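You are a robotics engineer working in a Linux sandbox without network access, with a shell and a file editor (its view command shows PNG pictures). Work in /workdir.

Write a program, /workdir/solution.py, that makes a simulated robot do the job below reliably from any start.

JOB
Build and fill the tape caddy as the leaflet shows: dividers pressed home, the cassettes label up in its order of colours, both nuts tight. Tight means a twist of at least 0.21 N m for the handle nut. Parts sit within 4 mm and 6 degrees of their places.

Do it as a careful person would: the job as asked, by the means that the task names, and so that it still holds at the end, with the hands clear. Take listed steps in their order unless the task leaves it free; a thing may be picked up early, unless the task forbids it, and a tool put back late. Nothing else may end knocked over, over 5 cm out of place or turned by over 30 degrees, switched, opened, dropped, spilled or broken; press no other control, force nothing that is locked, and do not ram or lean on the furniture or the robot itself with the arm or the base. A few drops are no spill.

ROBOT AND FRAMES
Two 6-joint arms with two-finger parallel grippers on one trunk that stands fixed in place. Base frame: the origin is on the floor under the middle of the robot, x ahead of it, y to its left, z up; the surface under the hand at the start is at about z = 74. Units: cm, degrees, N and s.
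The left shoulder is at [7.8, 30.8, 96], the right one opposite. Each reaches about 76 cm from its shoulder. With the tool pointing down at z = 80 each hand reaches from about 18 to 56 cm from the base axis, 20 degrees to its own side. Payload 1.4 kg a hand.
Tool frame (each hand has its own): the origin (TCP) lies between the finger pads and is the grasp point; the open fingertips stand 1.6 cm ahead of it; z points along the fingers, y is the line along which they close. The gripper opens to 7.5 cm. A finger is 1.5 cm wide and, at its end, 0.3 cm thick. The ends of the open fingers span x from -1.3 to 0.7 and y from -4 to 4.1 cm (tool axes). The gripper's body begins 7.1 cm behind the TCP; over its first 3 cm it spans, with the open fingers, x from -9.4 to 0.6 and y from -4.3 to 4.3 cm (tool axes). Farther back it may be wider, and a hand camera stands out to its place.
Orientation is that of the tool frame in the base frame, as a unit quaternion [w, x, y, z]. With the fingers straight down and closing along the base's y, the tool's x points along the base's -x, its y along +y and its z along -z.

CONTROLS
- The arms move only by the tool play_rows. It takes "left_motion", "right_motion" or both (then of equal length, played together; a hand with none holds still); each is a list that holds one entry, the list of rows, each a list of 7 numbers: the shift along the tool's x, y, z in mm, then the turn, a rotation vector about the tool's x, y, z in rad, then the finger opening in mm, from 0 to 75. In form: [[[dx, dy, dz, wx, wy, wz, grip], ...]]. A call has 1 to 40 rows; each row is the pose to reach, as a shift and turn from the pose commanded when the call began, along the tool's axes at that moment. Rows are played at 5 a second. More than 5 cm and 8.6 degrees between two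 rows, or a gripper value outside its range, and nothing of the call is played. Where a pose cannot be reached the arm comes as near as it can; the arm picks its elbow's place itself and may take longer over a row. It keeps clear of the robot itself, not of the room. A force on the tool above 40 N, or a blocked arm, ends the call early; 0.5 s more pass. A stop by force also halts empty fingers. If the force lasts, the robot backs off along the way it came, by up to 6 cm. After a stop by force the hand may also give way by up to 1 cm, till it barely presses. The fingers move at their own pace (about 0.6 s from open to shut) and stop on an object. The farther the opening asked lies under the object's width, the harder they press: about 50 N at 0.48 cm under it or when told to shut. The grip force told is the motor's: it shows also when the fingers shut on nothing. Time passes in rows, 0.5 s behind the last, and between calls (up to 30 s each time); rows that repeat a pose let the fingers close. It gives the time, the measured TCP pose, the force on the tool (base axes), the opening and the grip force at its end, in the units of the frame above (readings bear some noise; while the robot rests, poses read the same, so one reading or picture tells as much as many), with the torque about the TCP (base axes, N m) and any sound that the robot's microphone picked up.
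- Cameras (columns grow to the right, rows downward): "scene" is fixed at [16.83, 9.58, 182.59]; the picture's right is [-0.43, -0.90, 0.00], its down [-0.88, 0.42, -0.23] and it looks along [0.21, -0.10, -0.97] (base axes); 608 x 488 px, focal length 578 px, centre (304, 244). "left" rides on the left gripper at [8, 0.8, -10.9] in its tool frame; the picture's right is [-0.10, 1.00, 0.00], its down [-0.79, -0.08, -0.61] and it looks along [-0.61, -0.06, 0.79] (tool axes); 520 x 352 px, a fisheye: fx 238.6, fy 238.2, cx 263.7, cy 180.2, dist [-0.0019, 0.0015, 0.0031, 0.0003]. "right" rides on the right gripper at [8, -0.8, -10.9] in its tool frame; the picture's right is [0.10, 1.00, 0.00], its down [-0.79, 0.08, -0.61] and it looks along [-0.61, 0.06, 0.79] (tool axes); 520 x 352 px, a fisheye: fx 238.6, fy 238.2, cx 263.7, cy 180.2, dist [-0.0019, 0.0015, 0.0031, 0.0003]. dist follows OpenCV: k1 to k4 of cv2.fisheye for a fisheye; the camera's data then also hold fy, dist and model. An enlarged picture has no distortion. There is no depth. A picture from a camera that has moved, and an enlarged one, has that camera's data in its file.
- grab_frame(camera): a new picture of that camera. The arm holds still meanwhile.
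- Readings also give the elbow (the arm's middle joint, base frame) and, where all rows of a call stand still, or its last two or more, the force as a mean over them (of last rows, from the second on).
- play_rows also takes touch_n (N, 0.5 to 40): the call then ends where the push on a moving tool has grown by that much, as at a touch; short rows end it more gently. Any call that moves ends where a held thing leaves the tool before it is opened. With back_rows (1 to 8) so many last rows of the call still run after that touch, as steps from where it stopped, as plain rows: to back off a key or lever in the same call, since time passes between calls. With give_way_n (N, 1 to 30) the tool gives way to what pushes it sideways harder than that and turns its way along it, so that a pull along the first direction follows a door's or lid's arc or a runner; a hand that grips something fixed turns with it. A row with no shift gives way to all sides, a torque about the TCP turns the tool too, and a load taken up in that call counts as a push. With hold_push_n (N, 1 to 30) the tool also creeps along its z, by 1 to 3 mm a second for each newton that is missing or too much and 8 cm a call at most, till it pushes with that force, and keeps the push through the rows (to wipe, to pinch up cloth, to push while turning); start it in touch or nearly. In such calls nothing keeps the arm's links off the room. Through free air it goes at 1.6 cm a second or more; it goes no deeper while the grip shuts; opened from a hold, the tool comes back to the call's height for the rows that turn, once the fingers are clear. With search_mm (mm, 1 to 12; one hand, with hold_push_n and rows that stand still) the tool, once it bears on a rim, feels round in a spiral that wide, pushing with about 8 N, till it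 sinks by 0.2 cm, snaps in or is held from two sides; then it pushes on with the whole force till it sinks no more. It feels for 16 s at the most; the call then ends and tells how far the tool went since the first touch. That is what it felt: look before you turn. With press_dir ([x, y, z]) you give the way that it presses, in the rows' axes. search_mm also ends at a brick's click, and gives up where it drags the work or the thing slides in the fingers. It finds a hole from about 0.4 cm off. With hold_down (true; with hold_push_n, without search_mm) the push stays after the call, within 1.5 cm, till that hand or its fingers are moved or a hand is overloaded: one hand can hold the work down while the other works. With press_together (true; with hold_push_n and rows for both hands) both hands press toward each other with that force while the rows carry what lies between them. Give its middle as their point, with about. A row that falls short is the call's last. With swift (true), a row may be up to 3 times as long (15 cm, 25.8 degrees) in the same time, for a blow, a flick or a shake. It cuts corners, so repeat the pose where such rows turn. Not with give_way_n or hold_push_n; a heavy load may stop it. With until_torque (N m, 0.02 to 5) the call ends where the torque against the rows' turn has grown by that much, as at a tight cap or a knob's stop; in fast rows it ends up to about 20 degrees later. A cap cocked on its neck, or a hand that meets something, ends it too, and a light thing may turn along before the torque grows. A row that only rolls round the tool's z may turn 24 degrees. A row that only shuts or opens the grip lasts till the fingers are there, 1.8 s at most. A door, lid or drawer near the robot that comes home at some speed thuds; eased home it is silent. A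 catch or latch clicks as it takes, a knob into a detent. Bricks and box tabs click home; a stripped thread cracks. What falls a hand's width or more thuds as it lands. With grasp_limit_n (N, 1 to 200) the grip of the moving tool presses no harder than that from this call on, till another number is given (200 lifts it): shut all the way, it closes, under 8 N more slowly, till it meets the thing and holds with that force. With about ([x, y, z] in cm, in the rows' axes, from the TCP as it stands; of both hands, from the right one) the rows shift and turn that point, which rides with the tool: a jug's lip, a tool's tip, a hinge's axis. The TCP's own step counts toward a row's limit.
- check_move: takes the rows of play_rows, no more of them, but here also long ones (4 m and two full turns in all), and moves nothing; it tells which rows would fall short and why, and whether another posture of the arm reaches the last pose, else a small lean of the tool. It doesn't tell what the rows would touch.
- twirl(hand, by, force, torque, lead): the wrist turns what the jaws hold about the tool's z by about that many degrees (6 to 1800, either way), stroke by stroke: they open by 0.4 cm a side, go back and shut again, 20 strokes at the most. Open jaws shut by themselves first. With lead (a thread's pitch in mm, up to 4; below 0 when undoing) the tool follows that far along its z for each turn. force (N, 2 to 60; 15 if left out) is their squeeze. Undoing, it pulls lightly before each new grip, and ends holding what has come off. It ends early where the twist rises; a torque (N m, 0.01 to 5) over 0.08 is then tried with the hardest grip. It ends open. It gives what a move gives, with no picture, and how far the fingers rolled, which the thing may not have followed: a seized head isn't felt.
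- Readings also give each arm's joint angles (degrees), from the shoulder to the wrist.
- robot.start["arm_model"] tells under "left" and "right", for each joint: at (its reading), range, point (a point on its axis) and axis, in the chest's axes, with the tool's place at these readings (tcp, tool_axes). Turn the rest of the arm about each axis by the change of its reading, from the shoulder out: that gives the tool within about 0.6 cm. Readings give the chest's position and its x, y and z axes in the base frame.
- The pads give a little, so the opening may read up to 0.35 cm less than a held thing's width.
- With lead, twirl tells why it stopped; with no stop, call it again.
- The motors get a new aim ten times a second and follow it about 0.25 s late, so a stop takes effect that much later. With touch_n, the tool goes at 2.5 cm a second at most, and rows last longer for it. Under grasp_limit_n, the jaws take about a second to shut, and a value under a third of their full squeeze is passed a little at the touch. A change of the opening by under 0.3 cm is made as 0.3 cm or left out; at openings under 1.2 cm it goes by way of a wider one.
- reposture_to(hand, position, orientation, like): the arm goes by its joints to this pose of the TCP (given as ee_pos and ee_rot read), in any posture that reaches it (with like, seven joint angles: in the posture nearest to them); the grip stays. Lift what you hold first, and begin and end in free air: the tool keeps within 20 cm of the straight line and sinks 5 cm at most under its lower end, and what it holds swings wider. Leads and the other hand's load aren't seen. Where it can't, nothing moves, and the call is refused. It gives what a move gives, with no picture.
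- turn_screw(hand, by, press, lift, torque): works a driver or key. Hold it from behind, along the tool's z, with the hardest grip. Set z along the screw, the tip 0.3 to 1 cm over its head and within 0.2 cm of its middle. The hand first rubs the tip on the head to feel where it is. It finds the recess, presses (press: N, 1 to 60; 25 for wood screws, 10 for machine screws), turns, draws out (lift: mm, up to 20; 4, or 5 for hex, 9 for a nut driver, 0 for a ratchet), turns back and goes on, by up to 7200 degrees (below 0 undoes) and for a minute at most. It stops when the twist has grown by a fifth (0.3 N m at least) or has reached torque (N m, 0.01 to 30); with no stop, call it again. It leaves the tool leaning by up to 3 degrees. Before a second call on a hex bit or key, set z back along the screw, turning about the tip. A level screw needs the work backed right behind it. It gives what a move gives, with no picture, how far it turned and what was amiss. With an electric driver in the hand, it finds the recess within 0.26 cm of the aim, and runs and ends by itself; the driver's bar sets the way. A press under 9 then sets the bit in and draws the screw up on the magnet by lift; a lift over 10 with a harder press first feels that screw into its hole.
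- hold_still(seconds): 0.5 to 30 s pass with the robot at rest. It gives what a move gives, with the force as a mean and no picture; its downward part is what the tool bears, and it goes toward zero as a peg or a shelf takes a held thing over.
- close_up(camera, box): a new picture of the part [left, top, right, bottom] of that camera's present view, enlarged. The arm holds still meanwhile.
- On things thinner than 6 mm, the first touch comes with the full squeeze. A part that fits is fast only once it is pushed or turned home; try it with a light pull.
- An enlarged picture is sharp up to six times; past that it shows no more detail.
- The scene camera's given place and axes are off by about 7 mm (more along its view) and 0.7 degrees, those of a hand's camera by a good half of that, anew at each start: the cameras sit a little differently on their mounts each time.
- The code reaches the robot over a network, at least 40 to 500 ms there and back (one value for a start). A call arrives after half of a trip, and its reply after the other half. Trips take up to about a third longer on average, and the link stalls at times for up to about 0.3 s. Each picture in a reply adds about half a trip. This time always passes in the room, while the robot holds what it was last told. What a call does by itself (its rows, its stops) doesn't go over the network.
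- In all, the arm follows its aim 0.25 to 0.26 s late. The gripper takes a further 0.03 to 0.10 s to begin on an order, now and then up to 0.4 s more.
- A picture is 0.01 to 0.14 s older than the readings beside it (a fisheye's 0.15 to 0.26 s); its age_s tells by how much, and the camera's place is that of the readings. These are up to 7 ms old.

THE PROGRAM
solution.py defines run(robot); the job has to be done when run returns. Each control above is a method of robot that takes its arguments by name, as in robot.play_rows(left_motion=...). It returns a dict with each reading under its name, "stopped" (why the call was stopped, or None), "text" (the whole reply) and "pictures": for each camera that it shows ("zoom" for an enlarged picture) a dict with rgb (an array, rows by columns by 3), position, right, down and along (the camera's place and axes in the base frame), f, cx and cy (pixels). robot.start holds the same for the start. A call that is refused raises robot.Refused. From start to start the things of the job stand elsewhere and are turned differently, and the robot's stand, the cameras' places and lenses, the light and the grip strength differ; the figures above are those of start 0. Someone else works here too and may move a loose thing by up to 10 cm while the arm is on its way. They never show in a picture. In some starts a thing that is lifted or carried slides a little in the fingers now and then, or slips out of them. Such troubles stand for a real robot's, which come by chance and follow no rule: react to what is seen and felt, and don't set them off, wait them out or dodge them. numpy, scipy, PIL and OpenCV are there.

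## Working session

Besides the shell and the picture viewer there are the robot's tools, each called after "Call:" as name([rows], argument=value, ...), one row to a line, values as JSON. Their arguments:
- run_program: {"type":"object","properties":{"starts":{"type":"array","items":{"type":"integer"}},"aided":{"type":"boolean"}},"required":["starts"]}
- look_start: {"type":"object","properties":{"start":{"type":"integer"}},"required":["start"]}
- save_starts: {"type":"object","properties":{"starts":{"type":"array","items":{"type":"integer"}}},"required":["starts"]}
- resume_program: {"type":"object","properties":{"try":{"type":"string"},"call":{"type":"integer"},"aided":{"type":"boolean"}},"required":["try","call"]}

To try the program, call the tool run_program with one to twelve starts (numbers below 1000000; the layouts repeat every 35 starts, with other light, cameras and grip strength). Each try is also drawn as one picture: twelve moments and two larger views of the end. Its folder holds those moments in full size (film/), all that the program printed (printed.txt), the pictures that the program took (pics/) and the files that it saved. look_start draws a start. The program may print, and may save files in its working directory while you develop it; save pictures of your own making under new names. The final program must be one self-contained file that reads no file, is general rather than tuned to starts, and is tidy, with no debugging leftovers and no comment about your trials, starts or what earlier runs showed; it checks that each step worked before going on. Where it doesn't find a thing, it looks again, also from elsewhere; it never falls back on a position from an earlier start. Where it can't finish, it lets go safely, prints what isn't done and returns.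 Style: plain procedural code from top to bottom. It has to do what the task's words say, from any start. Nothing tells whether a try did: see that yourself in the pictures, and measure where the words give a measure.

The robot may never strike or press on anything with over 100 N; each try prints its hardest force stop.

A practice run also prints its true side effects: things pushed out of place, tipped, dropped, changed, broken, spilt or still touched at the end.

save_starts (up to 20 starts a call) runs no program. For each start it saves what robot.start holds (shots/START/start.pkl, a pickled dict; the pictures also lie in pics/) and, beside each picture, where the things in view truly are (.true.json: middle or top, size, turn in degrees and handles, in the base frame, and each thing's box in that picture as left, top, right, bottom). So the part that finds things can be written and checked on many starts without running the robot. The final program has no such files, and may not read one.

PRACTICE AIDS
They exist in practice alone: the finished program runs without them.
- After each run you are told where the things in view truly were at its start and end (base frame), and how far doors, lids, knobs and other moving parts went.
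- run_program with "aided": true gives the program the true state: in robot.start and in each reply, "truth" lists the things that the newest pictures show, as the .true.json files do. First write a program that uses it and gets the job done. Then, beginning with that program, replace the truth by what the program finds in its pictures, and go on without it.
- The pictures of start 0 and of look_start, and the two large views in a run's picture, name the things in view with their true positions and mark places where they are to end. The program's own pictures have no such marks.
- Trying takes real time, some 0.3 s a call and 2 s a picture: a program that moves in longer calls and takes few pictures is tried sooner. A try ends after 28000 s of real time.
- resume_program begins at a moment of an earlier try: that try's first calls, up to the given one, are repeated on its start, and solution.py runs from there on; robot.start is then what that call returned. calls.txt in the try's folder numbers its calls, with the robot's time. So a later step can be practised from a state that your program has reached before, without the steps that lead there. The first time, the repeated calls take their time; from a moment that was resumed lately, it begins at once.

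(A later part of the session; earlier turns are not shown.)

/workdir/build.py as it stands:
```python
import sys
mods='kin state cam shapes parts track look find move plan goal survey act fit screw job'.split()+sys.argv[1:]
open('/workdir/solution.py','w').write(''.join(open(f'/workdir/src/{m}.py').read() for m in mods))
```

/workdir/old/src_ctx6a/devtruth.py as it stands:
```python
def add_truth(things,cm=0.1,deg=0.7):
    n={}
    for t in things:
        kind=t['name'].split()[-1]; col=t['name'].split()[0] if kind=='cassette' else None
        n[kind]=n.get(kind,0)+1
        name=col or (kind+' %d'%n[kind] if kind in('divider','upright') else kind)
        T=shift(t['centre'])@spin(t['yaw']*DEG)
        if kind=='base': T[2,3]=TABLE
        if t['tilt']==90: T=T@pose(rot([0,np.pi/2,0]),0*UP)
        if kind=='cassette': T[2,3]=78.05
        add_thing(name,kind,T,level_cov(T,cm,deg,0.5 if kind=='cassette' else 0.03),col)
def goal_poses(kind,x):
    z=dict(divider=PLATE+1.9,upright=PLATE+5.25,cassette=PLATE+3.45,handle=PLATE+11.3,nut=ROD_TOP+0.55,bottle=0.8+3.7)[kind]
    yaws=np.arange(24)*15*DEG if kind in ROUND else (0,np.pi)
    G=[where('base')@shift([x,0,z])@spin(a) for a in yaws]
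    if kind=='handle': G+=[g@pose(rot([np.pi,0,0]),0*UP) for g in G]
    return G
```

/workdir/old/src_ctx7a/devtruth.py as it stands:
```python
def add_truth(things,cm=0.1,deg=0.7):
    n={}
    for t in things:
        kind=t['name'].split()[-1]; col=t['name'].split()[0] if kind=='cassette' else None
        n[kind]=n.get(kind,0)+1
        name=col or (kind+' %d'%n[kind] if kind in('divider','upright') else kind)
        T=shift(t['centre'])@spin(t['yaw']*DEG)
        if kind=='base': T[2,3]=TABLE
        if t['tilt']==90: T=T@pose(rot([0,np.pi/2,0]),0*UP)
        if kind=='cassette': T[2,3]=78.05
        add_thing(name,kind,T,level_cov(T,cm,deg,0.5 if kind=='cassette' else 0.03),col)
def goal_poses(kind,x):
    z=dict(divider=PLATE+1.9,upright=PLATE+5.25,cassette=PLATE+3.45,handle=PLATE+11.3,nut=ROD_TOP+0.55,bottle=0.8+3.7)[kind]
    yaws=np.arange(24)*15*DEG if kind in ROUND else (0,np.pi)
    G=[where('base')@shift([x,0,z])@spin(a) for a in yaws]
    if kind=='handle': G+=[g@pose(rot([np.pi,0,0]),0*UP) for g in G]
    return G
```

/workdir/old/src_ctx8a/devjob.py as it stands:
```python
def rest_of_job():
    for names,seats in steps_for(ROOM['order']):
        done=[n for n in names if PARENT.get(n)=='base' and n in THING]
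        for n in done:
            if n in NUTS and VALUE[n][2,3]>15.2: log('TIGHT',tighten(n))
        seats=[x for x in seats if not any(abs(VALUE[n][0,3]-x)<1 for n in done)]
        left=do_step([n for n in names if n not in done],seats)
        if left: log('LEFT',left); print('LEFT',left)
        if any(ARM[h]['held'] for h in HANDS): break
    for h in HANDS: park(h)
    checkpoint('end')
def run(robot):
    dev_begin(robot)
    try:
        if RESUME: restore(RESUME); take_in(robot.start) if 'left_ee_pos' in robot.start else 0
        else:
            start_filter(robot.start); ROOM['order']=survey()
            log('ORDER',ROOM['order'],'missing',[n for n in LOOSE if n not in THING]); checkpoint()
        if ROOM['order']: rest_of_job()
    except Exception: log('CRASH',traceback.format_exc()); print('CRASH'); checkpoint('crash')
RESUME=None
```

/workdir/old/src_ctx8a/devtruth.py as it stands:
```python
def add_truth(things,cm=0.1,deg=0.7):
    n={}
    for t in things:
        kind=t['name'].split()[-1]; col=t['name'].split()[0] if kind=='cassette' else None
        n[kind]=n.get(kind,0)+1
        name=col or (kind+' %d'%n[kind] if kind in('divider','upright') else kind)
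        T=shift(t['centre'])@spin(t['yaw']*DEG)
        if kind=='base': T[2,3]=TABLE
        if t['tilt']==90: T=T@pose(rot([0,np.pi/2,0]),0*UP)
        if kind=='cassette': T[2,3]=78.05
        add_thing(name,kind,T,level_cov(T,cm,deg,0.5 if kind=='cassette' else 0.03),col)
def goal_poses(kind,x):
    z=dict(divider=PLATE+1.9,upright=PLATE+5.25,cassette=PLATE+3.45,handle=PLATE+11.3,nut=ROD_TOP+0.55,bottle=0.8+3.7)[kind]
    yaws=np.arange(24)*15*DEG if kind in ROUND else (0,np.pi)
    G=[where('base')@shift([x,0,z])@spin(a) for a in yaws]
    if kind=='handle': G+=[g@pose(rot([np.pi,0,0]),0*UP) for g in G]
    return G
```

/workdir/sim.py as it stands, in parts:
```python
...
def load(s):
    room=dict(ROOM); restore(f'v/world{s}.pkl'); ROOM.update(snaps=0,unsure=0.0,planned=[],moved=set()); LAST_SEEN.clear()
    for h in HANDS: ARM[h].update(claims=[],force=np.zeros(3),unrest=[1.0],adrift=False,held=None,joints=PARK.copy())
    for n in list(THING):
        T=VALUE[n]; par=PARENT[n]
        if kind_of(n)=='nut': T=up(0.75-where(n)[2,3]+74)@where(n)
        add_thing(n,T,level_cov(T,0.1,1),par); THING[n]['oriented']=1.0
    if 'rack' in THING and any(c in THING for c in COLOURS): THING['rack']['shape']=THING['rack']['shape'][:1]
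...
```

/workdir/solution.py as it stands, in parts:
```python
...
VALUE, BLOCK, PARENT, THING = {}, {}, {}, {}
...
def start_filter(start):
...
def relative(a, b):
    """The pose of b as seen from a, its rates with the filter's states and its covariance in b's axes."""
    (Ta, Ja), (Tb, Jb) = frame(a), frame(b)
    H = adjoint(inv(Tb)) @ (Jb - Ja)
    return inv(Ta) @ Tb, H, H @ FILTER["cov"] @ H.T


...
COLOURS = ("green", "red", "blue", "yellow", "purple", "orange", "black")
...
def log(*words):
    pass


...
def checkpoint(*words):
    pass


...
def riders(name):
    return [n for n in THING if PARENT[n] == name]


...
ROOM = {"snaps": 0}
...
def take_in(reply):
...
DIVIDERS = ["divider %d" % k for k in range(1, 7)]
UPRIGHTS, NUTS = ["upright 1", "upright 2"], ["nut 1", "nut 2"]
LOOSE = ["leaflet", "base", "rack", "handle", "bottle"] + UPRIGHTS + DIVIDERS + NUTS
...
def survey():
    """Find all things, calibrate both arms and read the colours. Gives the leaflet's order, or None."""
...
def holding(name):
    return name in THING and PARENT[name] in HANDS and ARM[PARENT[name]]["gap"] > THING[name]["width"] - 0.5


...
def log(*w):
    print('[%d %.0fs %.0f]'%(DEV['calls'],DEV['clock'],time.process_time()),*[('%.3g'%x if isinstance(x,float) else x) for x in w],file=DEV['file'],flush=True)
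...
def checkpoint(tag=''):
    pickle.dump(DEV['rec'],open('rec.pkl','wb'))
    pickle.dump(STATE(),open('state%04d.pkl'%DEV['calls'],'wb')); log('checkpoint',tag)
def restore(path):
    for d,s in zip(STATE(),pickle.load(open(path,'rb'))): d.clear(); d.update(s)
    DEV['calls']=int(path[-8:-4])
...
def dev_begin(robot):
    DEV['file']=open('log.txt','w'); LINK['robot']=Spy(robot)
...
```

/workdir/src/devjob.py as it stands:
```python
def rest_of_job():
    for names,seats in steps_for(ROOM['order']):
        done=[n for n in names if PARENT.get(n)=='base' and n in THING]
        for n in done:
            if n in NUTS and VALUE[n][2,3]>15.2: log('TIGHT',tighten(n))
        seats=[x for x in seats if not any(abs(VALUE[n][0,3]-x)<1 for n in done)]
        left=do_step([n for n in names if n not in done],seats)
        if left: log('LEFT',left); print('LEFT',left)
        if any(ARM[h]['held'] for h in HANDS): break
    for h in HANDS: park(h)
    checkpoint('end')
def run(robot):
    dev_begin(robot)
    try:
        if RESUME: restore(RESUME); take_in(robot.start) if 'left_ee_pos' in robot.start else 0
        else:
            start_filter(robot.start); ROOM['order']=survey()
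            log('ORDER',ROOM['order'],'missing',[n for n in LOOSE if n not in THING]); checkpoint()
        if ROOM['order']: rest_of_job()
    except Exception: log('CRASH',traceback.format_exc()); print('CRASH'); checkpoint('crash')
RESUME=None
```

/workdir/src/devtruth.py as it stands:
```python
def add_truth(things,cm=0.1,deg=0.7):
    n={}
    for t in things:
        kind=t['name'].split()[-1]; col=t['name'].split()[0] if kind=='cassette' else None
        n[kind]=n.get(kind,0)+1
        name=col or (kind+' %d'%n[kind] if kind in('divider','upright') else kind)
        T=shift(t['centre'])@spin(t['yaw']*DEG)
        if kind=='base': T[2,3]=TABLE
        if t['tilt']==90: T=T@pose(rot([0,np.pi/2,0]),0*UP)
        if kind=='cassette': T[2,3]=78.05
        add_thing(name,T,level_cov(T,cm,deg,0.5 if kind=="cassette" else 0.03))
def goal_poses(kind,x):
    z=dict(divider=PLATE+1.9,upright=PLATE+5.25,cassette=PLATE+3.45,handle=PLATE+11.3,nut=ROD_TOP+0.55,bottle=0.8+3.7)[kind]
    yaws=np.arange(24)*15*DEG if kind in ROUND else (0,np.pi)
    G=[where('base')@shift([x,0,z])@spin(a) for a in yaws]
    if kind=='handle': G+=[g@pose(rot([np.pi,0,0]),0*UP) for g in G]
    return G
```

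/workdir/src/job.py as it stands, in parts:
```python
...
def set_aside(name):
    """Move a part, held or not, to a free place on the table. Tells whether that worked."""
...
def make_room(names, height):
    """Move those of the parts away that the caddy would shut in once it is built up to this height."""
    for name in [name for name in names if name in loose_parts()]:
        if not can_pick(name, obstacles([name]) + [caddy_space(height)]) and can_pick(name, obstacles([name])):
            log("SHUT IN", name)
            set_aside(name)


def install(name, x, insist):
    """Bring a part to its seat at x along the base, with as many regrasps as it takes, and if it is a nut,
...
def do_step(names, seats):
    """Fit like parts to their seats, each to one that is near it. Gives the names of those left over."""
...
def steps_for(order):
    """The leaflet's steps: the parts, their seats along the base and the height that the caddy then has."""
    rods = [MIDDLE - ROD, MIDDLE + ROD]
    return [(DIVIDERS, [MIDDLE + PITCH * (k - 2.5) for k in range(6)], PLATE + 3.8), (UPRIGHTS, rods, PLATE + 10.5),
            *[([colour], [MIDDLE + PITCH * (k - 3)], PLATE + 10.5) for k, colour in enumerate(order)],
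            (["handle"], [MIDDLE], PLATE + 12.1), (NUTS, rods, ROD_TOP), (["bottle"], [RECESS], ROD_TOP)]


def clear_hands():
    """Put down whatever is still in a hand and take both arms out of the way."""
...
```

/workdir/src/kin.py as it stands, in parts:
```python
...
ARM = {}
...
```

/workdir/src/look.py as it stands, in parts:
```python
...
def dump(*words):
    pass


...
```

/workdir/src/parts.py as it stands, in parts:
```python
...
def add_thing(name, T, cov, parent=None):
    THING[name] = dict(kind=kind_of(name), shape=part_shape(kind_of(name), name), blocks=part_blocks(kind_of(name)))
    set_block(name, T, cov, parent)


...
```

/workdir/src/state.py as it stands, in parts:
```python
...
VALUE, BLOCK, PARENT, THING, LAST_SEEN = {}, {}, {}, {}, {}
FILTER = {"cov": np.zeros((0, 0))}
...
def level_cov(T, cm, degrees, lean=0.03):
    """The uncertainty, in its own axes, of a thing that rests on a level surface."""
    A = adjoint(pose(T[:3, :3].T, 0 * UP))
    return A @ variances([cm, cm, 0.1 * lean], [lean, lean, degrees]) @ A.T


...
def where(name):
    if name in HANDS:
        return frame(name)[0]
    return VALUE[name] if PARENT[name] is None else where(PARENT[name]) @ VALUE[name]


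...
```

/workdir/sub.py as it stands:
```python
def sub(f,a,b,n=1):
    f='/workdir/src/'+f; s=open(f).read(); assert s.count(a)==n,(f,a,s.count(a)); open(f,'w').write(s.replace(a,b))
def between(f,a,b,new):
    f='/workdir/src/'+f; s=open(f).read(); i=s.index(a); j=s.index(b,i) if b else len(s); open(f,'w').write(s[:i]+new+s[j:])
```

View /workdir/v/a.png

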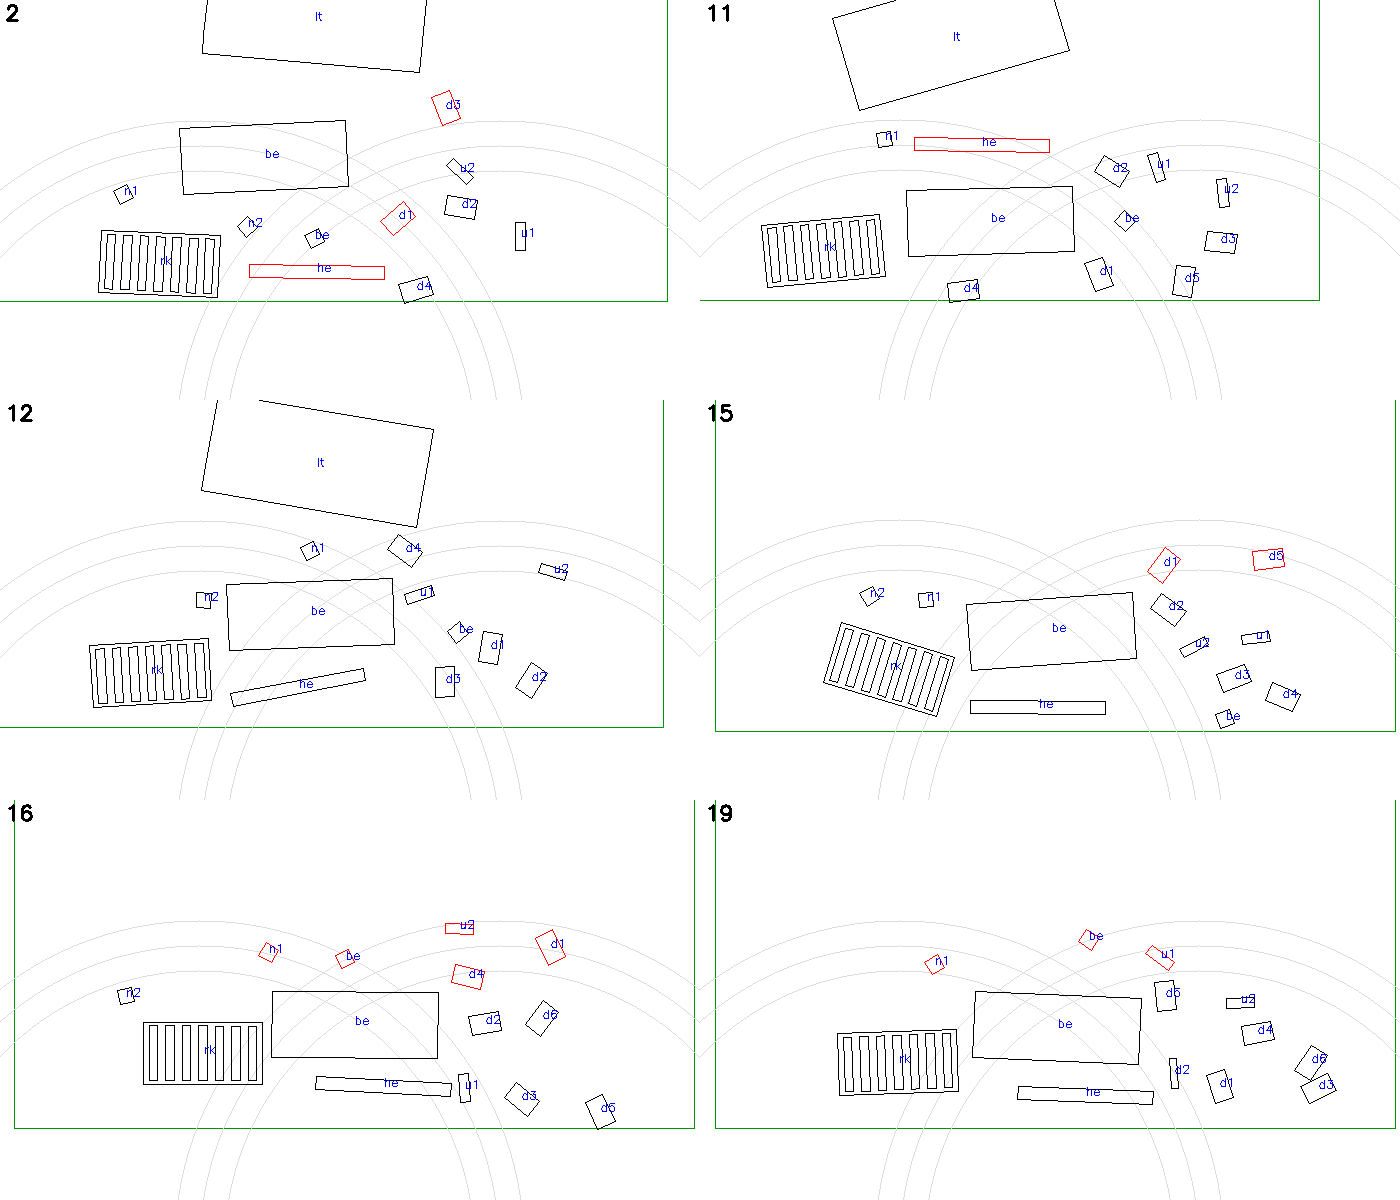

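```bash
cd /workdir; cat > /tmp/e2.py <<'EOF'
import sys; sys.path.insert(0,'/workdir')
from sub import *
between('job.py','def do_step(','def steps_for(','''def do_step(names, seats):
    """Fit like parts to their seats, each to one that is near it. Gives the names of those left over."""
    tries, seats = {name: [] for name in names}, list(seats)

    def trouble(name, x):
        miss = np.sum((relative("base", name)[0][:2, 3] - [x, 0]) ** 2) if name in THING else 1e4
        return 1e6 * miss if name in riders("base") else miss + 1e4 * tries[name].count(x)

    while tries:
        names = list(tries)
        cost = np.array([[trouble(name, x) for x in seats] for name in names])
        failures, _, name, x = min((len(tries[names[i]]), cost[i, k], names[i], seats[k])
                                   for i, k in zip(*linear_sum_assignment(cost)))
        if failures == 3:
            break
        if install(name, x, failures > 0):
            del tries[name]
            seats.remove(x)
            log("DONE", name)
        else:
            log("FAILED", name)
            tries[name].append(x)
            if holding(name) and not set_aside(name):
                break
        checkpoint()
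    return list(tries)


''')
open('/workdir/src/devjob.py','w').write('''
def rest_of_job():
    undone = DIVIDERS + UPRIGHTS + list(COLOURS) + ["handle"] + NUTS + ["bottle"]
    for names,seats,height in steps_for(ROOM['order']):
        done=[n for n in names if PARENT.get(n)=='base' and n in THING and not (n in NUTS and VALUE[n][2,3]>14.95)]
        seats=[x for x in seats if not any(abs(VALUE[n][0,3]-x)<1 for n in done)]
        todo=[n for n in names if n not in done]
        if todo: make_room([name for name in undone if name not in names], height)
        left=do_step(todo,seats)
        undone = [name for name in undone if name in left or name not in names]
        if left: log('LEFT',left); print('LEFT',left); break
    clear_hands()
    checkpoint('end')
def run(robot):
    dev_begin(robot)
    try:
        if RESUME: restore(RESUME); take_in(robot.start) if 'left_ee_pos' in robot.start else 0
        else:
            start_filter(robot.start); ROOM['order']=survey()
            log('ORDER',ROOM['order'],'missing',[n for n in LOOSE if n not in THING]); checkpoint()
        if ROOM['order']: rest_of_job()
    except Exception: log('CRASH',traceback.format_exc()); print('CRASH'); checkpoint('crash')
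RESUME=None
''')
EOF
python /tmp/e2.py
cat > lint.py <<'EOF'
import ast,builtins,symtable,sys
src=open(sys.argv[1] if len(sys.argv)>1 else 'solution.py').read()
top=symtable.symtable(src,'s','exec'); defined={s.get_name() for s in top.get_symbols() if s.is_assigned() or s.is_imported() or s.is_namespace()}|set(dir(builtins))
used=set()
def walk(t):
    for s in t.get_symbols():
        if s.is_referenced() and (s.is_global() or t is top):
            used.add(s.get_name())
            if s.get_name() not in defined: print('UNDEFINED',s.get_name(),'in',t.get_name(),t.get_lineno())
        if t.get_type()=='function' and s.is_local() and not s.is_referenced() and not s.get_name().startswith(('_','.')) and not any(s.get_name() in [f for f in c.get_frees()] for c in t.get_children() if c.get_type()=='function'): print('unused local',s.get_name(),'in',t.get_name())
    for c in t.get_children(): walk(c)
walk(top)
print('unused globals:',sorted(n for n in defined-set(dir(builtins))-used if n!='run'))
tree=ast.parse(src); F={f.name:f for f in tree.body if isinstance(f,ast.FunctionDef)}
for c in ast.walk(tree):
    if isinstance(c,ast.Call) and isinstance(c.func,ast.Name) and c.func.id in F and not any(isinstance(a,ast.Starred) for a in c.args):
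        a=F[c.func.id].args; names=[x.arg for x in a.args]; kw=[k.arg for k in c.keywords]
        if a.vararg: continue
        if len(c.args)>len(names) or any(k and k not in names and not a.kwarg for k in kw) or (None not in kw and any(n not in kw for n in names[len(c.args):len(names)-len(a.defaults)])): print('BAD CALL',c.func.id,c.lineno)
print('long lines',[i+1 for i,l in enumerate(src.split('\n')) if len(l)>130][:20],'lines',src.count('\n'))
EOF
python build.py; python lint.py
```

```text
unused local T in spread_out
unused local gap in hand_shape
unused local s in hand_shape
unused local gap in hand_balls
unused local z in hand_balls
unused local thick in hand_balls
unused local x in hand_balls
unused local some in coarse_match
unused local words in log
unused local words in keep
unused local words in dump
unused local words in checkpoint
unused local name in riders
unused local signs in corners_of
unused local step in sample
unused local hidden in share_seen
unused local light in read_ends
unused local y in read_ends
unused local s in read_ends
unused local neighbours in look
unused local blank in evidence
unused local T in obstacles
unused local sidestep in find_route
unused local step in clear
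unused local hand in reach_cost
unused local toll in table_poses
unused local usable in table_poses
unused local key in plan_transfer
unused local T in costs
unused local some in costs
unused local steps in costs
unused local seat in fitting_path
unused local t in read_colours
unused local s in read_colours
unused local patch in survey
unused local q in hover_height
unused local T in doubt
unused local seat in watch
unused local centre in swing
unused local climb in swing
unused local steady in set_aside
unused local trouble in do_step
unused globals: []
BAD CALL line 474
BAD CALL line 465
long lines [959, 1258, 1610, 2547] lines 2734
```

```bash
cd /workdir; cat t23.py; cat t21.py
```

```text
# build offline worlds for layouts 0-19 from the start pictures + truth
exec(open('dev.py').read())
log=lambda *w:0
for s in range(20):
    st=shot(s); THING.clear(); ROOM.clear(); start_filter(st); tr=truth_of(s); add_truth(tr,0.06,0.5)
    pic=adopt(st['pictures']['scene'],'scene'); snapshot=lambda *a:dict(pic); map_table(pic)
    for n in sorted(THING,key=lambda n:n not in('base','handle')):
        f=fit_thing(pic,n)
        if f['share']>0.5 and f['count']>10: believe(f)
    ROOM.pop('outline'); map_table(pic); o=ROOM['outline']; x0=o[:,0].min()+0.7; y0=o[:,1].min() if s!=1 else -75
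    ROOM['outline']=np.array([[x0,y0],[x0,y0+136],[x0+72,y0],[x0+72,y0+136]]); ROOM['sides']=ConvexHull(ROOM['outline']).equations
    cs=[n for n in THING if n in COLOURS]
    if 'yellow' in THING:
        T=where('yellow').copy(); T[2,3]=75.2; add_thing('rack','rack',T,level_cov(T,.1,1)); THING['rack']['shape']=THING['rack']['shape'][:1]
    for name in ['leaflet','handle','bottle','upright 1','upright 2']+['divider %d'%k for k in range(1,7)]+['nut 1','nut 2']:
        if name not in THING: find_in(pic,name,name.split()[0])
    print(s,'missing',[n for n in ['leaflet','rack','base','handle','bottle','upright 1','upright 2']+['divider %d'%k for k in range(1,7)]+['nut 1','nut 2']+list(COLOURS) if n not in THING])
    pickle.dump((VALUE,BLOCK,PARENT,THING,FILTER,ARM,ROOM),open(f'v/world{s}.pkl','wb'))
exec(open('dev.py').read())
ims=[]
for s in map(int,sys.argv[1:]):
    L=survey(s); ROOM.pop('outline',0); pic=enter(L[0]); snapshot=fake_zoom([l['pic'] for l in L[:7]]); map_table(pic); t0=time.time()
    for name in ['leaflet','base','rack','handle','bottle','upright 1','upright 2']+['divider %d'%k for k in range(6)]+['nut 1','nut 2']:
        ok=find_in(pic,name,name.split()[0]); print('  ==',name,ok,where(name)[:3,3] if ok else '',time.time()-t0)
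    im=draw(pic,scale=1.5); dots(im,project(pic,apply(inv(where('scene camera')),np.column_stack([ROOM['outline'],np.full(len(ROOM['outline']),74)]))),1.5,(255,0,0),50); ims.append(im)
sheet(ims,'v/a.jpg',2)
```

```bash
cd /workdir; sed -i 's/        if t.get_type()==.function. and s.is_local.*$//' lint.py; sed -i "s/find_in(pic,name,name.split()\[0\])/find_in(pic,name)/; s/add_thing('rack','rack',T/add_thing('rack',T/; s/ROOM.clear();/ROOM.clear(); ROOM.update(snaps=0,unsure=0.0,planned=[],moved=set());/" t23.py t21.py; ls runs | grep 012; export OMP_NUM_THREADS=1 OPENBLAS_NUM_THREADS=1; mkdir -p v/oldworlds; cp v/world*.pkl v/oldworlds; time python t23.py
```

```text
012_start0
012_start1
012_start2
012_start3
0 missing ['divider 5', 'divider 6']
1 missing ['nut 1', 'nut 2']
2 missing ['divider 5', 'divider 6']
3 missing ['divider 5', 'divider 6', 'nut 1', 'nut 2']
4 missing ['divider 5', 'divider 6']
5 missing ['divider 5', 'divider 6']
6 missing ['divider 5', 'divider 6']
7 missing ['divider 6', 'nut 1', 'nut 2']
8 missing ['divider 6']
9 missing ['divider 5', 'divider 6']
10 missing ['divider 5', 'divider 6']
11 missing ['divider 6']
12 missing ['divider 5', 'divider 6', 'nut 1', 'nut 2']
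13 missing ['divider 5', 'divider 6', 'nut 2']
14 missing ['divider 5', 'divider 6', 'nut 2']
15 missing ['divider 6', 'nut 2']
16 missing ['divider 6', 'nut 2']
17 missing ['divider 5', 'divider 6', 'nut 1', 'nut 2']
18 missing ['divider 6', 'nut 1', 'nut 2']
19 missing ['divider 5', 'divider 6', 'nut 2']
real	1m36.335s
user	1m32.907s
sys	0m3.047s
```

```bash
cd /workdir; export OMP_NUM_THREADS=1 OPENBLAS_NUM_THREADS=1; cat > /tmp/m.py <<'EOF'
exec(open('dev.py').read())
for s in range(20):
    V,B,P,TH=pickle.load(open(f'v/oldworlds/world{s}.pkl','rb'))[:4]
    restore(f'v/world{s}.pkl')
    for n in NUTS:
        if n in TH:
            if all(np.linalg.norm(V[n][:2,3]-where(m)[:2,3])>2 for m in NUTS if m in THING):
                free=[m for m in NUTS if m not in THING]
                if free: add_thing(free[0],V[n],level_cov(V[n],.1,1))
    pickle.dump((VALUE,BLOCK,PARENT,THING,FILTER,ARM,ROOM),open(f'v/world{s}.pkl','wb'))
EOF
python /tmp/m.py; (timeout 570 python sim.py 0 1 2 3 4 5 6 7 8 9 > /tmp/a.txt 2>&1 & timeout 570 python sim.py 10 11 12 13 14 15 16 17 18 19 > /tmp/b.txt 2>&1; wait); cat /tmp/a.txt /tmp/b.txt | sed -E 's/(div[0-9]|upr[0-9]|gre|red|blu|yel|pur|ora|bla):[lr][12]\.[0-9] //g'
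```

```text
0 [45. -1.] (missing ['divider 5', 'divider 6']) div4:lr5.6 div1:rrr6.9 div1:rr4.1 div3:rr4.2 div2:rr5.0 bla:ll4.0 han:l1.9 nut2:r2.2 [r 200/0] nut1:l1.9 [l 200/0] bot:r1.6 t 25
1 [57. -6.] (missing ['nut 1', 'nut 2']) div4:rll7.5 div4:ll5.1 div2:rll7.5 div2:ll4.8 div3:rl5.1 div5:r4.9 div6:rr4.5 div1:rr4.4 bla:ll4.2 han:l2.8 bot:r1.6 t 17
2 [64. 17.] (missing ['divider 5', 'divider 6']) div1:rrl6.5 div1:rl3.6 div2:rl5.2 div3:inf **FAILED divider 3** div4:rl5.6 div3:inf <aside upright 2 [('right', 5.6, [40.5, -18.0, 75.0])]> div3:rrl7.2 div3:rl4.3 upr2:rl4.0 han:inf **FAILED handle** han:inf **FAILED handle** han:inf **FAILED handle** **LEFT ['handle']** nut1:l2.2 [l 110/45] nut2:l2.5 [l 110/65] bot:r2.0 t 16
3 [50. -1.] (missing ['divider 5', 'divider 6', 'nut 1', 'nut 2']) div2:rr5.4 div1:ll4.2 div4:rrr7.2 div4:rr4.4 div3:rl5.7 han:l2.0 bot:r1.4 t 14
4 [55. -0.] (missing ['divider 5', 'divider 6']) div2:rl4.7 div3:rr4.6 div4:rr5.1 div1:rr4.4 upr1:rr3.9 bla:lr4.0 han:l2.0 nut2:l2.2 [l 200/5] nut1:lr5.2 nut1:r2.4 [r 120/65] bot:r2.1 t 21
5 [54. -1.] (missing ['divider 5', 'divider 6']) div1:rr4.7 div3:rl5.3 div4:rr5.4 div2:r4.7 **SHUT IN handle** <aside handle [('right', 2.6, [42.0, -48.0, 74.8])]> **SHUT IN bottle** <aside bottle [('left', 3.0, [39.0, -6.0, 77.7])]> upr1:rl3.7 **SHUT IN nut 1** <aside nut 1 [('left', 2.9, [39.0, -24.0, 74.8])]> han:r2.2 nut2:l2.2 [l 140/25] nut1:r2.2 [r 120/30] bot:r1.6 t 18
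6 [48. -2.] (missing ['divider 5', 'divider 6']) div2:rr4.7 div3:rr5.2 div1:rl5.3 div4:r4.7 han:l2.0 nut1:l2.0 [l 200/5] nut2:l2.4 [r 200/5] bot:r1.6 t 14
7 [49.  3.] (missing ['divider 6', 'nut 1', 'nut 2']) div2:rr4.9 div1:ll4.7 div4:rr4.3 div3:rr4.9 div5:r4.9 han:l1.8 bot:r1.4 t 12
8 [56. -6.] (missing ['divider 6']) div1:rl4.9 div5:rl5.2 div4:rl5.1 div2:rr4.2 div3:rl5.3 han:r2.1 nut2:l2.4 [l 130/65] nut1:lr4.7 nut1:r2.0 [r 170/15] bot:rl3.5 bot:l1.8 t 20
9 [47. -0.] (missing ['divider 5', 'divider 6']) div3:rr4.5 div1:rr4.4 div4:rrl7.1 div4:rl4.3 div2:rr5.1 han:l1.9 nut2:l2.3 [r 200/5] nut1:l2.0 [l 200/0] bot:r1.6 t 20
10 [55.  5.] (missing ['divider 5', 'divider 6']) div2:rl4.3 div4:rl4.5 div3:rl4.3 div1:rlr7.6 div1:rl5.2 gre:ll4.2 bla:lr4.0 han:l2.0 nut2:l2.0 [l 200/5] nut1:l2.4 [r 120/55] bot:r1.8 t 25
11 [51. 12.] (missing ['divider 6']) div4:ll4.7 div2:rrr7.3 div2:rl3.7 div1:rl4.2 div5:rl4.2 div3:rr5.0 upr1:rl3.9 han:inf **FAILED handle** han:inf **FAILED handle** han:inf **FAILED handle** **LEFT ['handle']** nut1:l2.2 [l 130/35] nut2:inf **FAILED nut 2** nut2:inf **FAILED nut 2** nut2:inf **FAILED nut 2** **LEFT ['nut 2']** bot:r1.7 t 32
12 [52.  8.] (missing ['divider 5', 'divider 6']) **SHUT IN nut 1** <aside nut 1 [('left', 2.9, [33.0, -9.0, 74.8])]> div4:rr5.5 div3:ll4.8 div1:rl5.0 div2:rr5.2 upr1:rl3.8 upr2:r3.6 han:l1.8 nut2:l2.0 [l 200/5] nut1:r2.3 [r 100/30] bot:r1.6 t 17
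13 [50. -1.] (missing ['divider 5', 'divider 6', 'nut 2']) div3:lr5.4 div4:rl5.0 div1:rr5.9 div2:rr5.6 han:l2.0 nut1:l2.0 [l 180/15] bot:r1.4 t 14
14 [47. -1.] (missing ['divider 5', 'divider 6', 'nut 2']) div1:rr4.3 div3:rr5.2 div4:rrr6.7 div4:rr4.2 div2:rr5.0 gre:ll4.2 red:ll4.3 yel:l3.1 pur:ll3.8 bla:ll4.0 han:r1.8 nut1:l2.0 [l 200/5] bot:rl3.4 bot:l1.7 t 20
15 [49. -0.] (missing ['divider 6']) div2:rrl6.6 div2:rl4.3 div1:rl5.5 div3:rr5.2 div4:rl4.9 div5:rr4.4 han:l2.0 nut2:l2.0 [l 200/5] nut1:l2.4 [r 160/15] bot:r1.6 t 21
16 [50. -1.] (missing ['divider 6']) div2:rr4.5 div4:rl4.4 div3:rr4.5 div1:rr4.4 div5:r4.7 upr2:rl3.7 han:l2.0 nut1:l2.4 [r 150/15] nut2:l2.0 [l 180/15] bot:r2.0 t 17
17 [50. -1.] (missing ['divider 5', 'divider 6', 'nut 1', 'nut 2']) div1:rr4.6 div4:rrl6.8 div4:rl4.4 div3:rr4.5 div2:r4.7 han:l2.0 bot:r1.7 t 14
18 [50.  9.] (missing ['divider 6', 'nut 1', 'nut 2']) div2:rr5.5 div5:rr5.3 div3:rrl6.6 div3:rl4.2 div4:rr5.1 div1:rl5.0 upr1:rl3.6 han:l1.8 bot:r1.4 t 17
19 [49. -1.] (missing ['divider 5', 'divider 6', 'nut 2']) div1:rr4.3 div4:rr4.4 div3:r4.7 han:r2.0 nut1:l2.2 [l 180/10] bot:r1.6 t 14
```

```bash
cd /workdir; python build.py devrun devjob; python lint.py
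```

```text
unused globals: ['os']
BAD CALL line 474
BAD CALL line 465
long lines [959, 1258, 1610, 2547, 2741, 2742, 2754, 2772, 2774, 2775] lines 2803
```

Call:
run_program(starts=[3,10,12,13])

```text
start 3: the program ran to its end; ended at 335 s after 138 calls; force stops 0; side effects: none; picture: runs/026_start3/film.png
truly, at the start (base frame, cm): caddy base middle [50.0, -1.0, 81.7], turned -90.0 degrees; caddy upright middle [40.1, -27.3, 79.2], turned 140.0 degrees; caddy upright middle [43.6, -52.3, 79.2], turned -58.0 degrees; caddy handle middle [35.1, 0.1, 74.8], turned 71.0 degrees; head cleaner bottle middle [46.2, -30.3, 77.7], turned 162.0 degrees; green cassette middle [40.5, 28.1, 78.0], turned -113.0 degrees; red cassette middle [44.4, 37.2, 78.0], turned -113.0 degrees; blue cassette middle [37.9, 22.1, 78.0], turned -113.0 degrees; yellow cassette middle [41.8, 31.2, 78.0], turned -113.0 degrees; purple cassette middle [45.7, 40.3, 78.0], turned -113.0 degrees; orange cassette middle [39.2, 25.1, 78.0], turned -113.0 degrees; black cassette middle [43.1, 34.2, 78.0], turned -113.0 degrees; tape divider middle [35.8, -19.0, 74.7], turned 74.0 degrees; tape divider middle [56.4, -27.3, 74.7], turned -132.0 degrees; tape divider middle [44.1, -38.0, 74.7], turned -79.0 degrees; tape divider middle [65.1, -25.4, 74.7], turned -16.0 degrees
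truly, at the end (base frame, cm): caddy base middle [50.0, -1.0, 81.7], turned -90.0 degrees; caddy upright middle [40.1, -27.3, 79.2], turned 140.0 degrees; caddy upright middle [43.6, -52.3, 79.2], turned -58.0 degrees; caddy handle middle [35.1, 0.1, 74.8], turned 71.0 degrees; head cleaner bottle middle [46.2, -30.3, 77.7], turned 162.0 degrees; green cassette middle [40.5, 28.1, 78.0], turned -113.0 degrees; red cassette middle [44.4, 37.2, 78.0], turned -113.0 degrees; blue cassette middle [37.9, 22.1, 78.0], turned -113.0 degrees; yellow cassette middle [41.8, 31.2, 78.0], turned -113.0 degrees; purple cassette middle [45.7, 40.3, 78.0], turned -113.0 degrees; orange cassette middle [39.2, 25.1, 78.0], turned -113.0 degrees; black cassette middle [43.1, 34.2, 78.0], turned -113.0 degrees; tape divider middle [35.8, -19.0, 74.7], turned 74.0 degrees; tape divider middle [56.4, -27.3, 74.7], turned -132.0 degrees; tape divider middle [44.1, -38.0, 74.7], turned -79.0 degrees; tape divider middle [65.1, -25.4, 74.7], turned -16.0 degrees
CRASH

start 10: the program ran to its end; ended at 3026 s after 1750 calls; force stops 0; side effects: none; picture: runs/026_start10/film.png
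truly, at the start (base frame, cm): caddy base middle [54.7, 4.9, 81.7], turned -75.0 degrees; caddy upright middle [45.2, -38.8, 79.2], turned 152.0 degrees; caddy upright middle [29.5, -46.9, 79.2], turned 18.0 degrees; caddy handle middle [32.5, 5.1, 74.8], turned 116.0 degrees; head cleaner bottle middle [48.0, -28.0, 77.7], turned 167.0 degrees; green cassette middle [34.6, 28.3, 78.0], turned -93.0 degrees; red cassette middle [35.2, 38.2, 78.0], turned -93.0 degrees; blue cassette middle [34.2, 21.7, 78.0], turned -93.0 degrees; yellow cassette middle [34.8, 31.6, 78.0], turned -93.0 degrees; purple cassette middle [35.4, 41.4, 78.0], turned -93.0 degrees; orange cassette middle [34.4, 25.0, 78.0], turned -93.0 degrees; black cassette middle [35.0, 34.9, 78.0], turned -93.0 degrees; tape divider middle [45.8, -48.5, 74.7], turned 54.0 degrees; tape divider middle [50.2, -21.0, 74.7], turned 120.0 degrees; tape divider middle [26.4, -18.3, 74.7], turned -9.0 degrees; tape divider middle [40.8, -19.9, 74.7], turned -147.0 degrees
truly, at the end (base frame, cm): caddy base middle [54.7, 4.9, 81.7], turned -76.0 degrees; caddy upright middle [51.2, 18.9, 81.2], turned 104.0 degrees; caddy upright middle [57.1, -4.4, 81.2], turned 104.0 degrees; caddy handle middle [54.2, 7.1, 87.3], turned 104.0 degrees; head cleaner bottle middle [58.2, -8.2, 78.4], turned -84.0 degrees; green cassette middle [51.7, 16.9, 79.4], turned -76.0 degrees; red cassette middle [52.4, 13.7, 79.4], turned -76.0 degrees; blue cassette middle [53.3, 10.5, 79.4], turned -76.0 degrees; yellow cassette middle [54.1, 7.3, 79.4], turned -76.0 degrees; purple cassette middle [55.0, 3.9, 79.4], turned -75.0 degrees; orange cassette middle [55.7, 0.8, 79.4], turned -76.0 degrees; black cassette middle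 [56.8, -2.5, 79.4], turned -76.0 degrees; tape divider middle [56.2, -0.9, 77.9], turned -76.0 degrees; tape divider middle [53.7, 8.9, 77.9], turned -76.0 degrees; tape divider middle [52.9, 12.1, 77.9], turned -76.0 degrees; tape divider middle [55.4, 2.4, 77.9], turned 104.0 degrees

start 12: the program ran to its end; ended at 3121 s after 1793 calls; force stops 0; side effects: none; picture: runs/026_start12/film.png
truly, at the start (base frame, cm): caddy base middle [52.2, 7.9, 81.7], turned -88.0 degrees; caddy upright middle [56.0, -13.9, 79.2], turned 19.0 degrees; caddy upright middle [60.6, -40.6, 79.2], turned 163.0 degrees; caddy handle middle [37.5, 10.4, 74.8], turned 101.0 degrees; head cleaner bottle middle [48.5, -21.6, 77.7], turned 38.0 degrees; green cassette middle [40.5, 36.5, 78.0], turned -87.0 degrees; red cassette middle [40.0, 46.4, 78.0], turned -87.0 degrees; blue cassette middle [40.9, 29.9, 78.0], turned -87.0 degrees; yellow cassette middle [40.3, 39.8, 78.0], turned -87.0 degrees; purple cassette middle [39.8, 49.7, 78.0], turned -87.0 degrees; orange cassette middle [40.7, 33.2, 78.0], turned -87.0 degrees; black cassette middle [40.1, 43.1, 78.0], turned -87.0 degrees; tape divider middle [45.4, -28.1, 74.7], turned 81.0 degrees; tape divider middle [38.9, -36.3, 74.7], turned 57.0 degrees; tape divider middle [38.6, -19.0, 74.7], turned 91.0 degrees; tape divider middle [64.8, -11.0, 74.7], turned -36.0 degrees
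truly, at the end (base frame, cm): caddy base middle [52.1, 7.9, 81.7], turned -88.0 degrees; caddy upright middle [51.6, 22.3, 81.2], turned 92.0 degrees; caddy upright middle [52.5, -1.7, 81.2], turned -88.0 degrees; caddy handle middle [52.1, 10.3, 87.3], turned -88.0 degrees; head cleaner bottle middle [52.7, -5.8, 78.4], turned 36.0 degrees; green cassette middle [51.8, 20.3, 79.4], turned -88.0 degrees; red cassette middle [51.7, 16.9, 79.4], turned -88.0 degrees; blue cassette middle [52.0, 13.6, 79.4], turned -88.0 degrees; yellow cassette middle [52.1, 10.3, 79.4], turned -88.0 degrees; purple cassette middle [52.2, 7.0, 79.4], turned -88.0 degrees; orange cassette middle [52.3, 3.5, 79.4], turned -88.0 degrees; black cassette middle [52.4, 0.2, 79.4], turned -88.0 degrees; tape divider middle [52.3, 1.9, 77.9], turned -88.0 degrees; handle nut middle [52.5, -1.7, 88.8], turned 58.0 degrees; handle nut middle [51.6, 22.3, 88.8], turned 117.0 degrees; tape holder middle [40.3, 39.8, 75.2], turned -87.0 degrees

start 13: the program ran to its end; ended at 2589 s after 1762 calls; force stops 0; side effects: none; picture: runs/026_start13/film.png
truly, at the start (base frame, cm): caddy base middle [50.0, -1.0, 81.7], turned -90.0 degrees; caddy upright middle [50.3, -33.8, 79.2], turned 34.0 degrees; caddy upright middle [62.0, -17.4, 79.2], turned -53.0 degrees; caddy handle middle [34.3, 1.5, 74.8], turned -91.0 degrees; head cleaner bottle middle [37.5, -33.0, 77.7], turned 92.0 degrees; green cassette middle [38.4, 30.8, 78.0], turned -97.0 degrees; red cassette middle [39.6, 40.6, 78.0], turned -97.0 degrees; blue cassette middle [37.5, 24.2, 78.0], turned -97.0 degrees; yellow cassette middle [38.8, 34.0, 78.0], turned -97.0 degrees; purple cassette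 middle [40.0, 43.8, 78.0], turned -97.0 degrees; orange cassette middle [38.0, 27.5, 78.0], turned -97.0 degrees; black cassette middle [39.2, 37.3, 78.0], turned -97.0 degrees; tape divider middle [47.9, -25.6, 74.7], turned 15.0 degrees; tape divider middle [45.9, -46.6, 74.7], turned 49.0 degrees; tape divider middle [37.7, -17.3, 74.7], turned -96.0 degrees; tape divider middle [40.1, -26.3, 74.7], turned 56.0 degrees
truly, at the end (base frame, cm): caddy base middle [50.0, -1.0, 81.7], turned -90.0 degrees; caddy upright middle [50.0, -10.6, 81.2], turned 90.0 degrees; caddy upright middle [50.1, 13.5, 81.2], turned -90.0 degrees; caddy handle middle [49.9, 1.4, 87.3], turned -90.0 degrees; head cleaner bottle middle [49.9, -14.6, 78.4], turned -51.0 degrees; green cassette middle [49.9, 11.4, 79.4], turned -90.0 degrees; red cassette middle [50.0, 8.0, 79.4], turned -91.0 degrees; blue cassette middle [50.0, 4.7, 79.4], turned -90.0 degrees; yellow cassette middle [50.0, 1.3, 79.4], turned -90.0 degrees; purple cassette middle [49.9, -1.9, 79.4], turned -90.0 degrees; orange cassette middle [49.8, -5.4, 79.4], turned -90.0 degrees; black cassette middle [50.0, -8.7, 79.4], turned -90.0 degrees; tape divider middle [50.0, 6.4, 77.9], turned -91.0 degrees; tape divider middle [49.9, -7.0, 77.9], turned -90.0 degrees; tape divider middle [50.0, 9.8, 77.9], turned 89.0 degrees; tape divider middle [50.0, 3.1, 77.9], turned -90.0 degrees
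```

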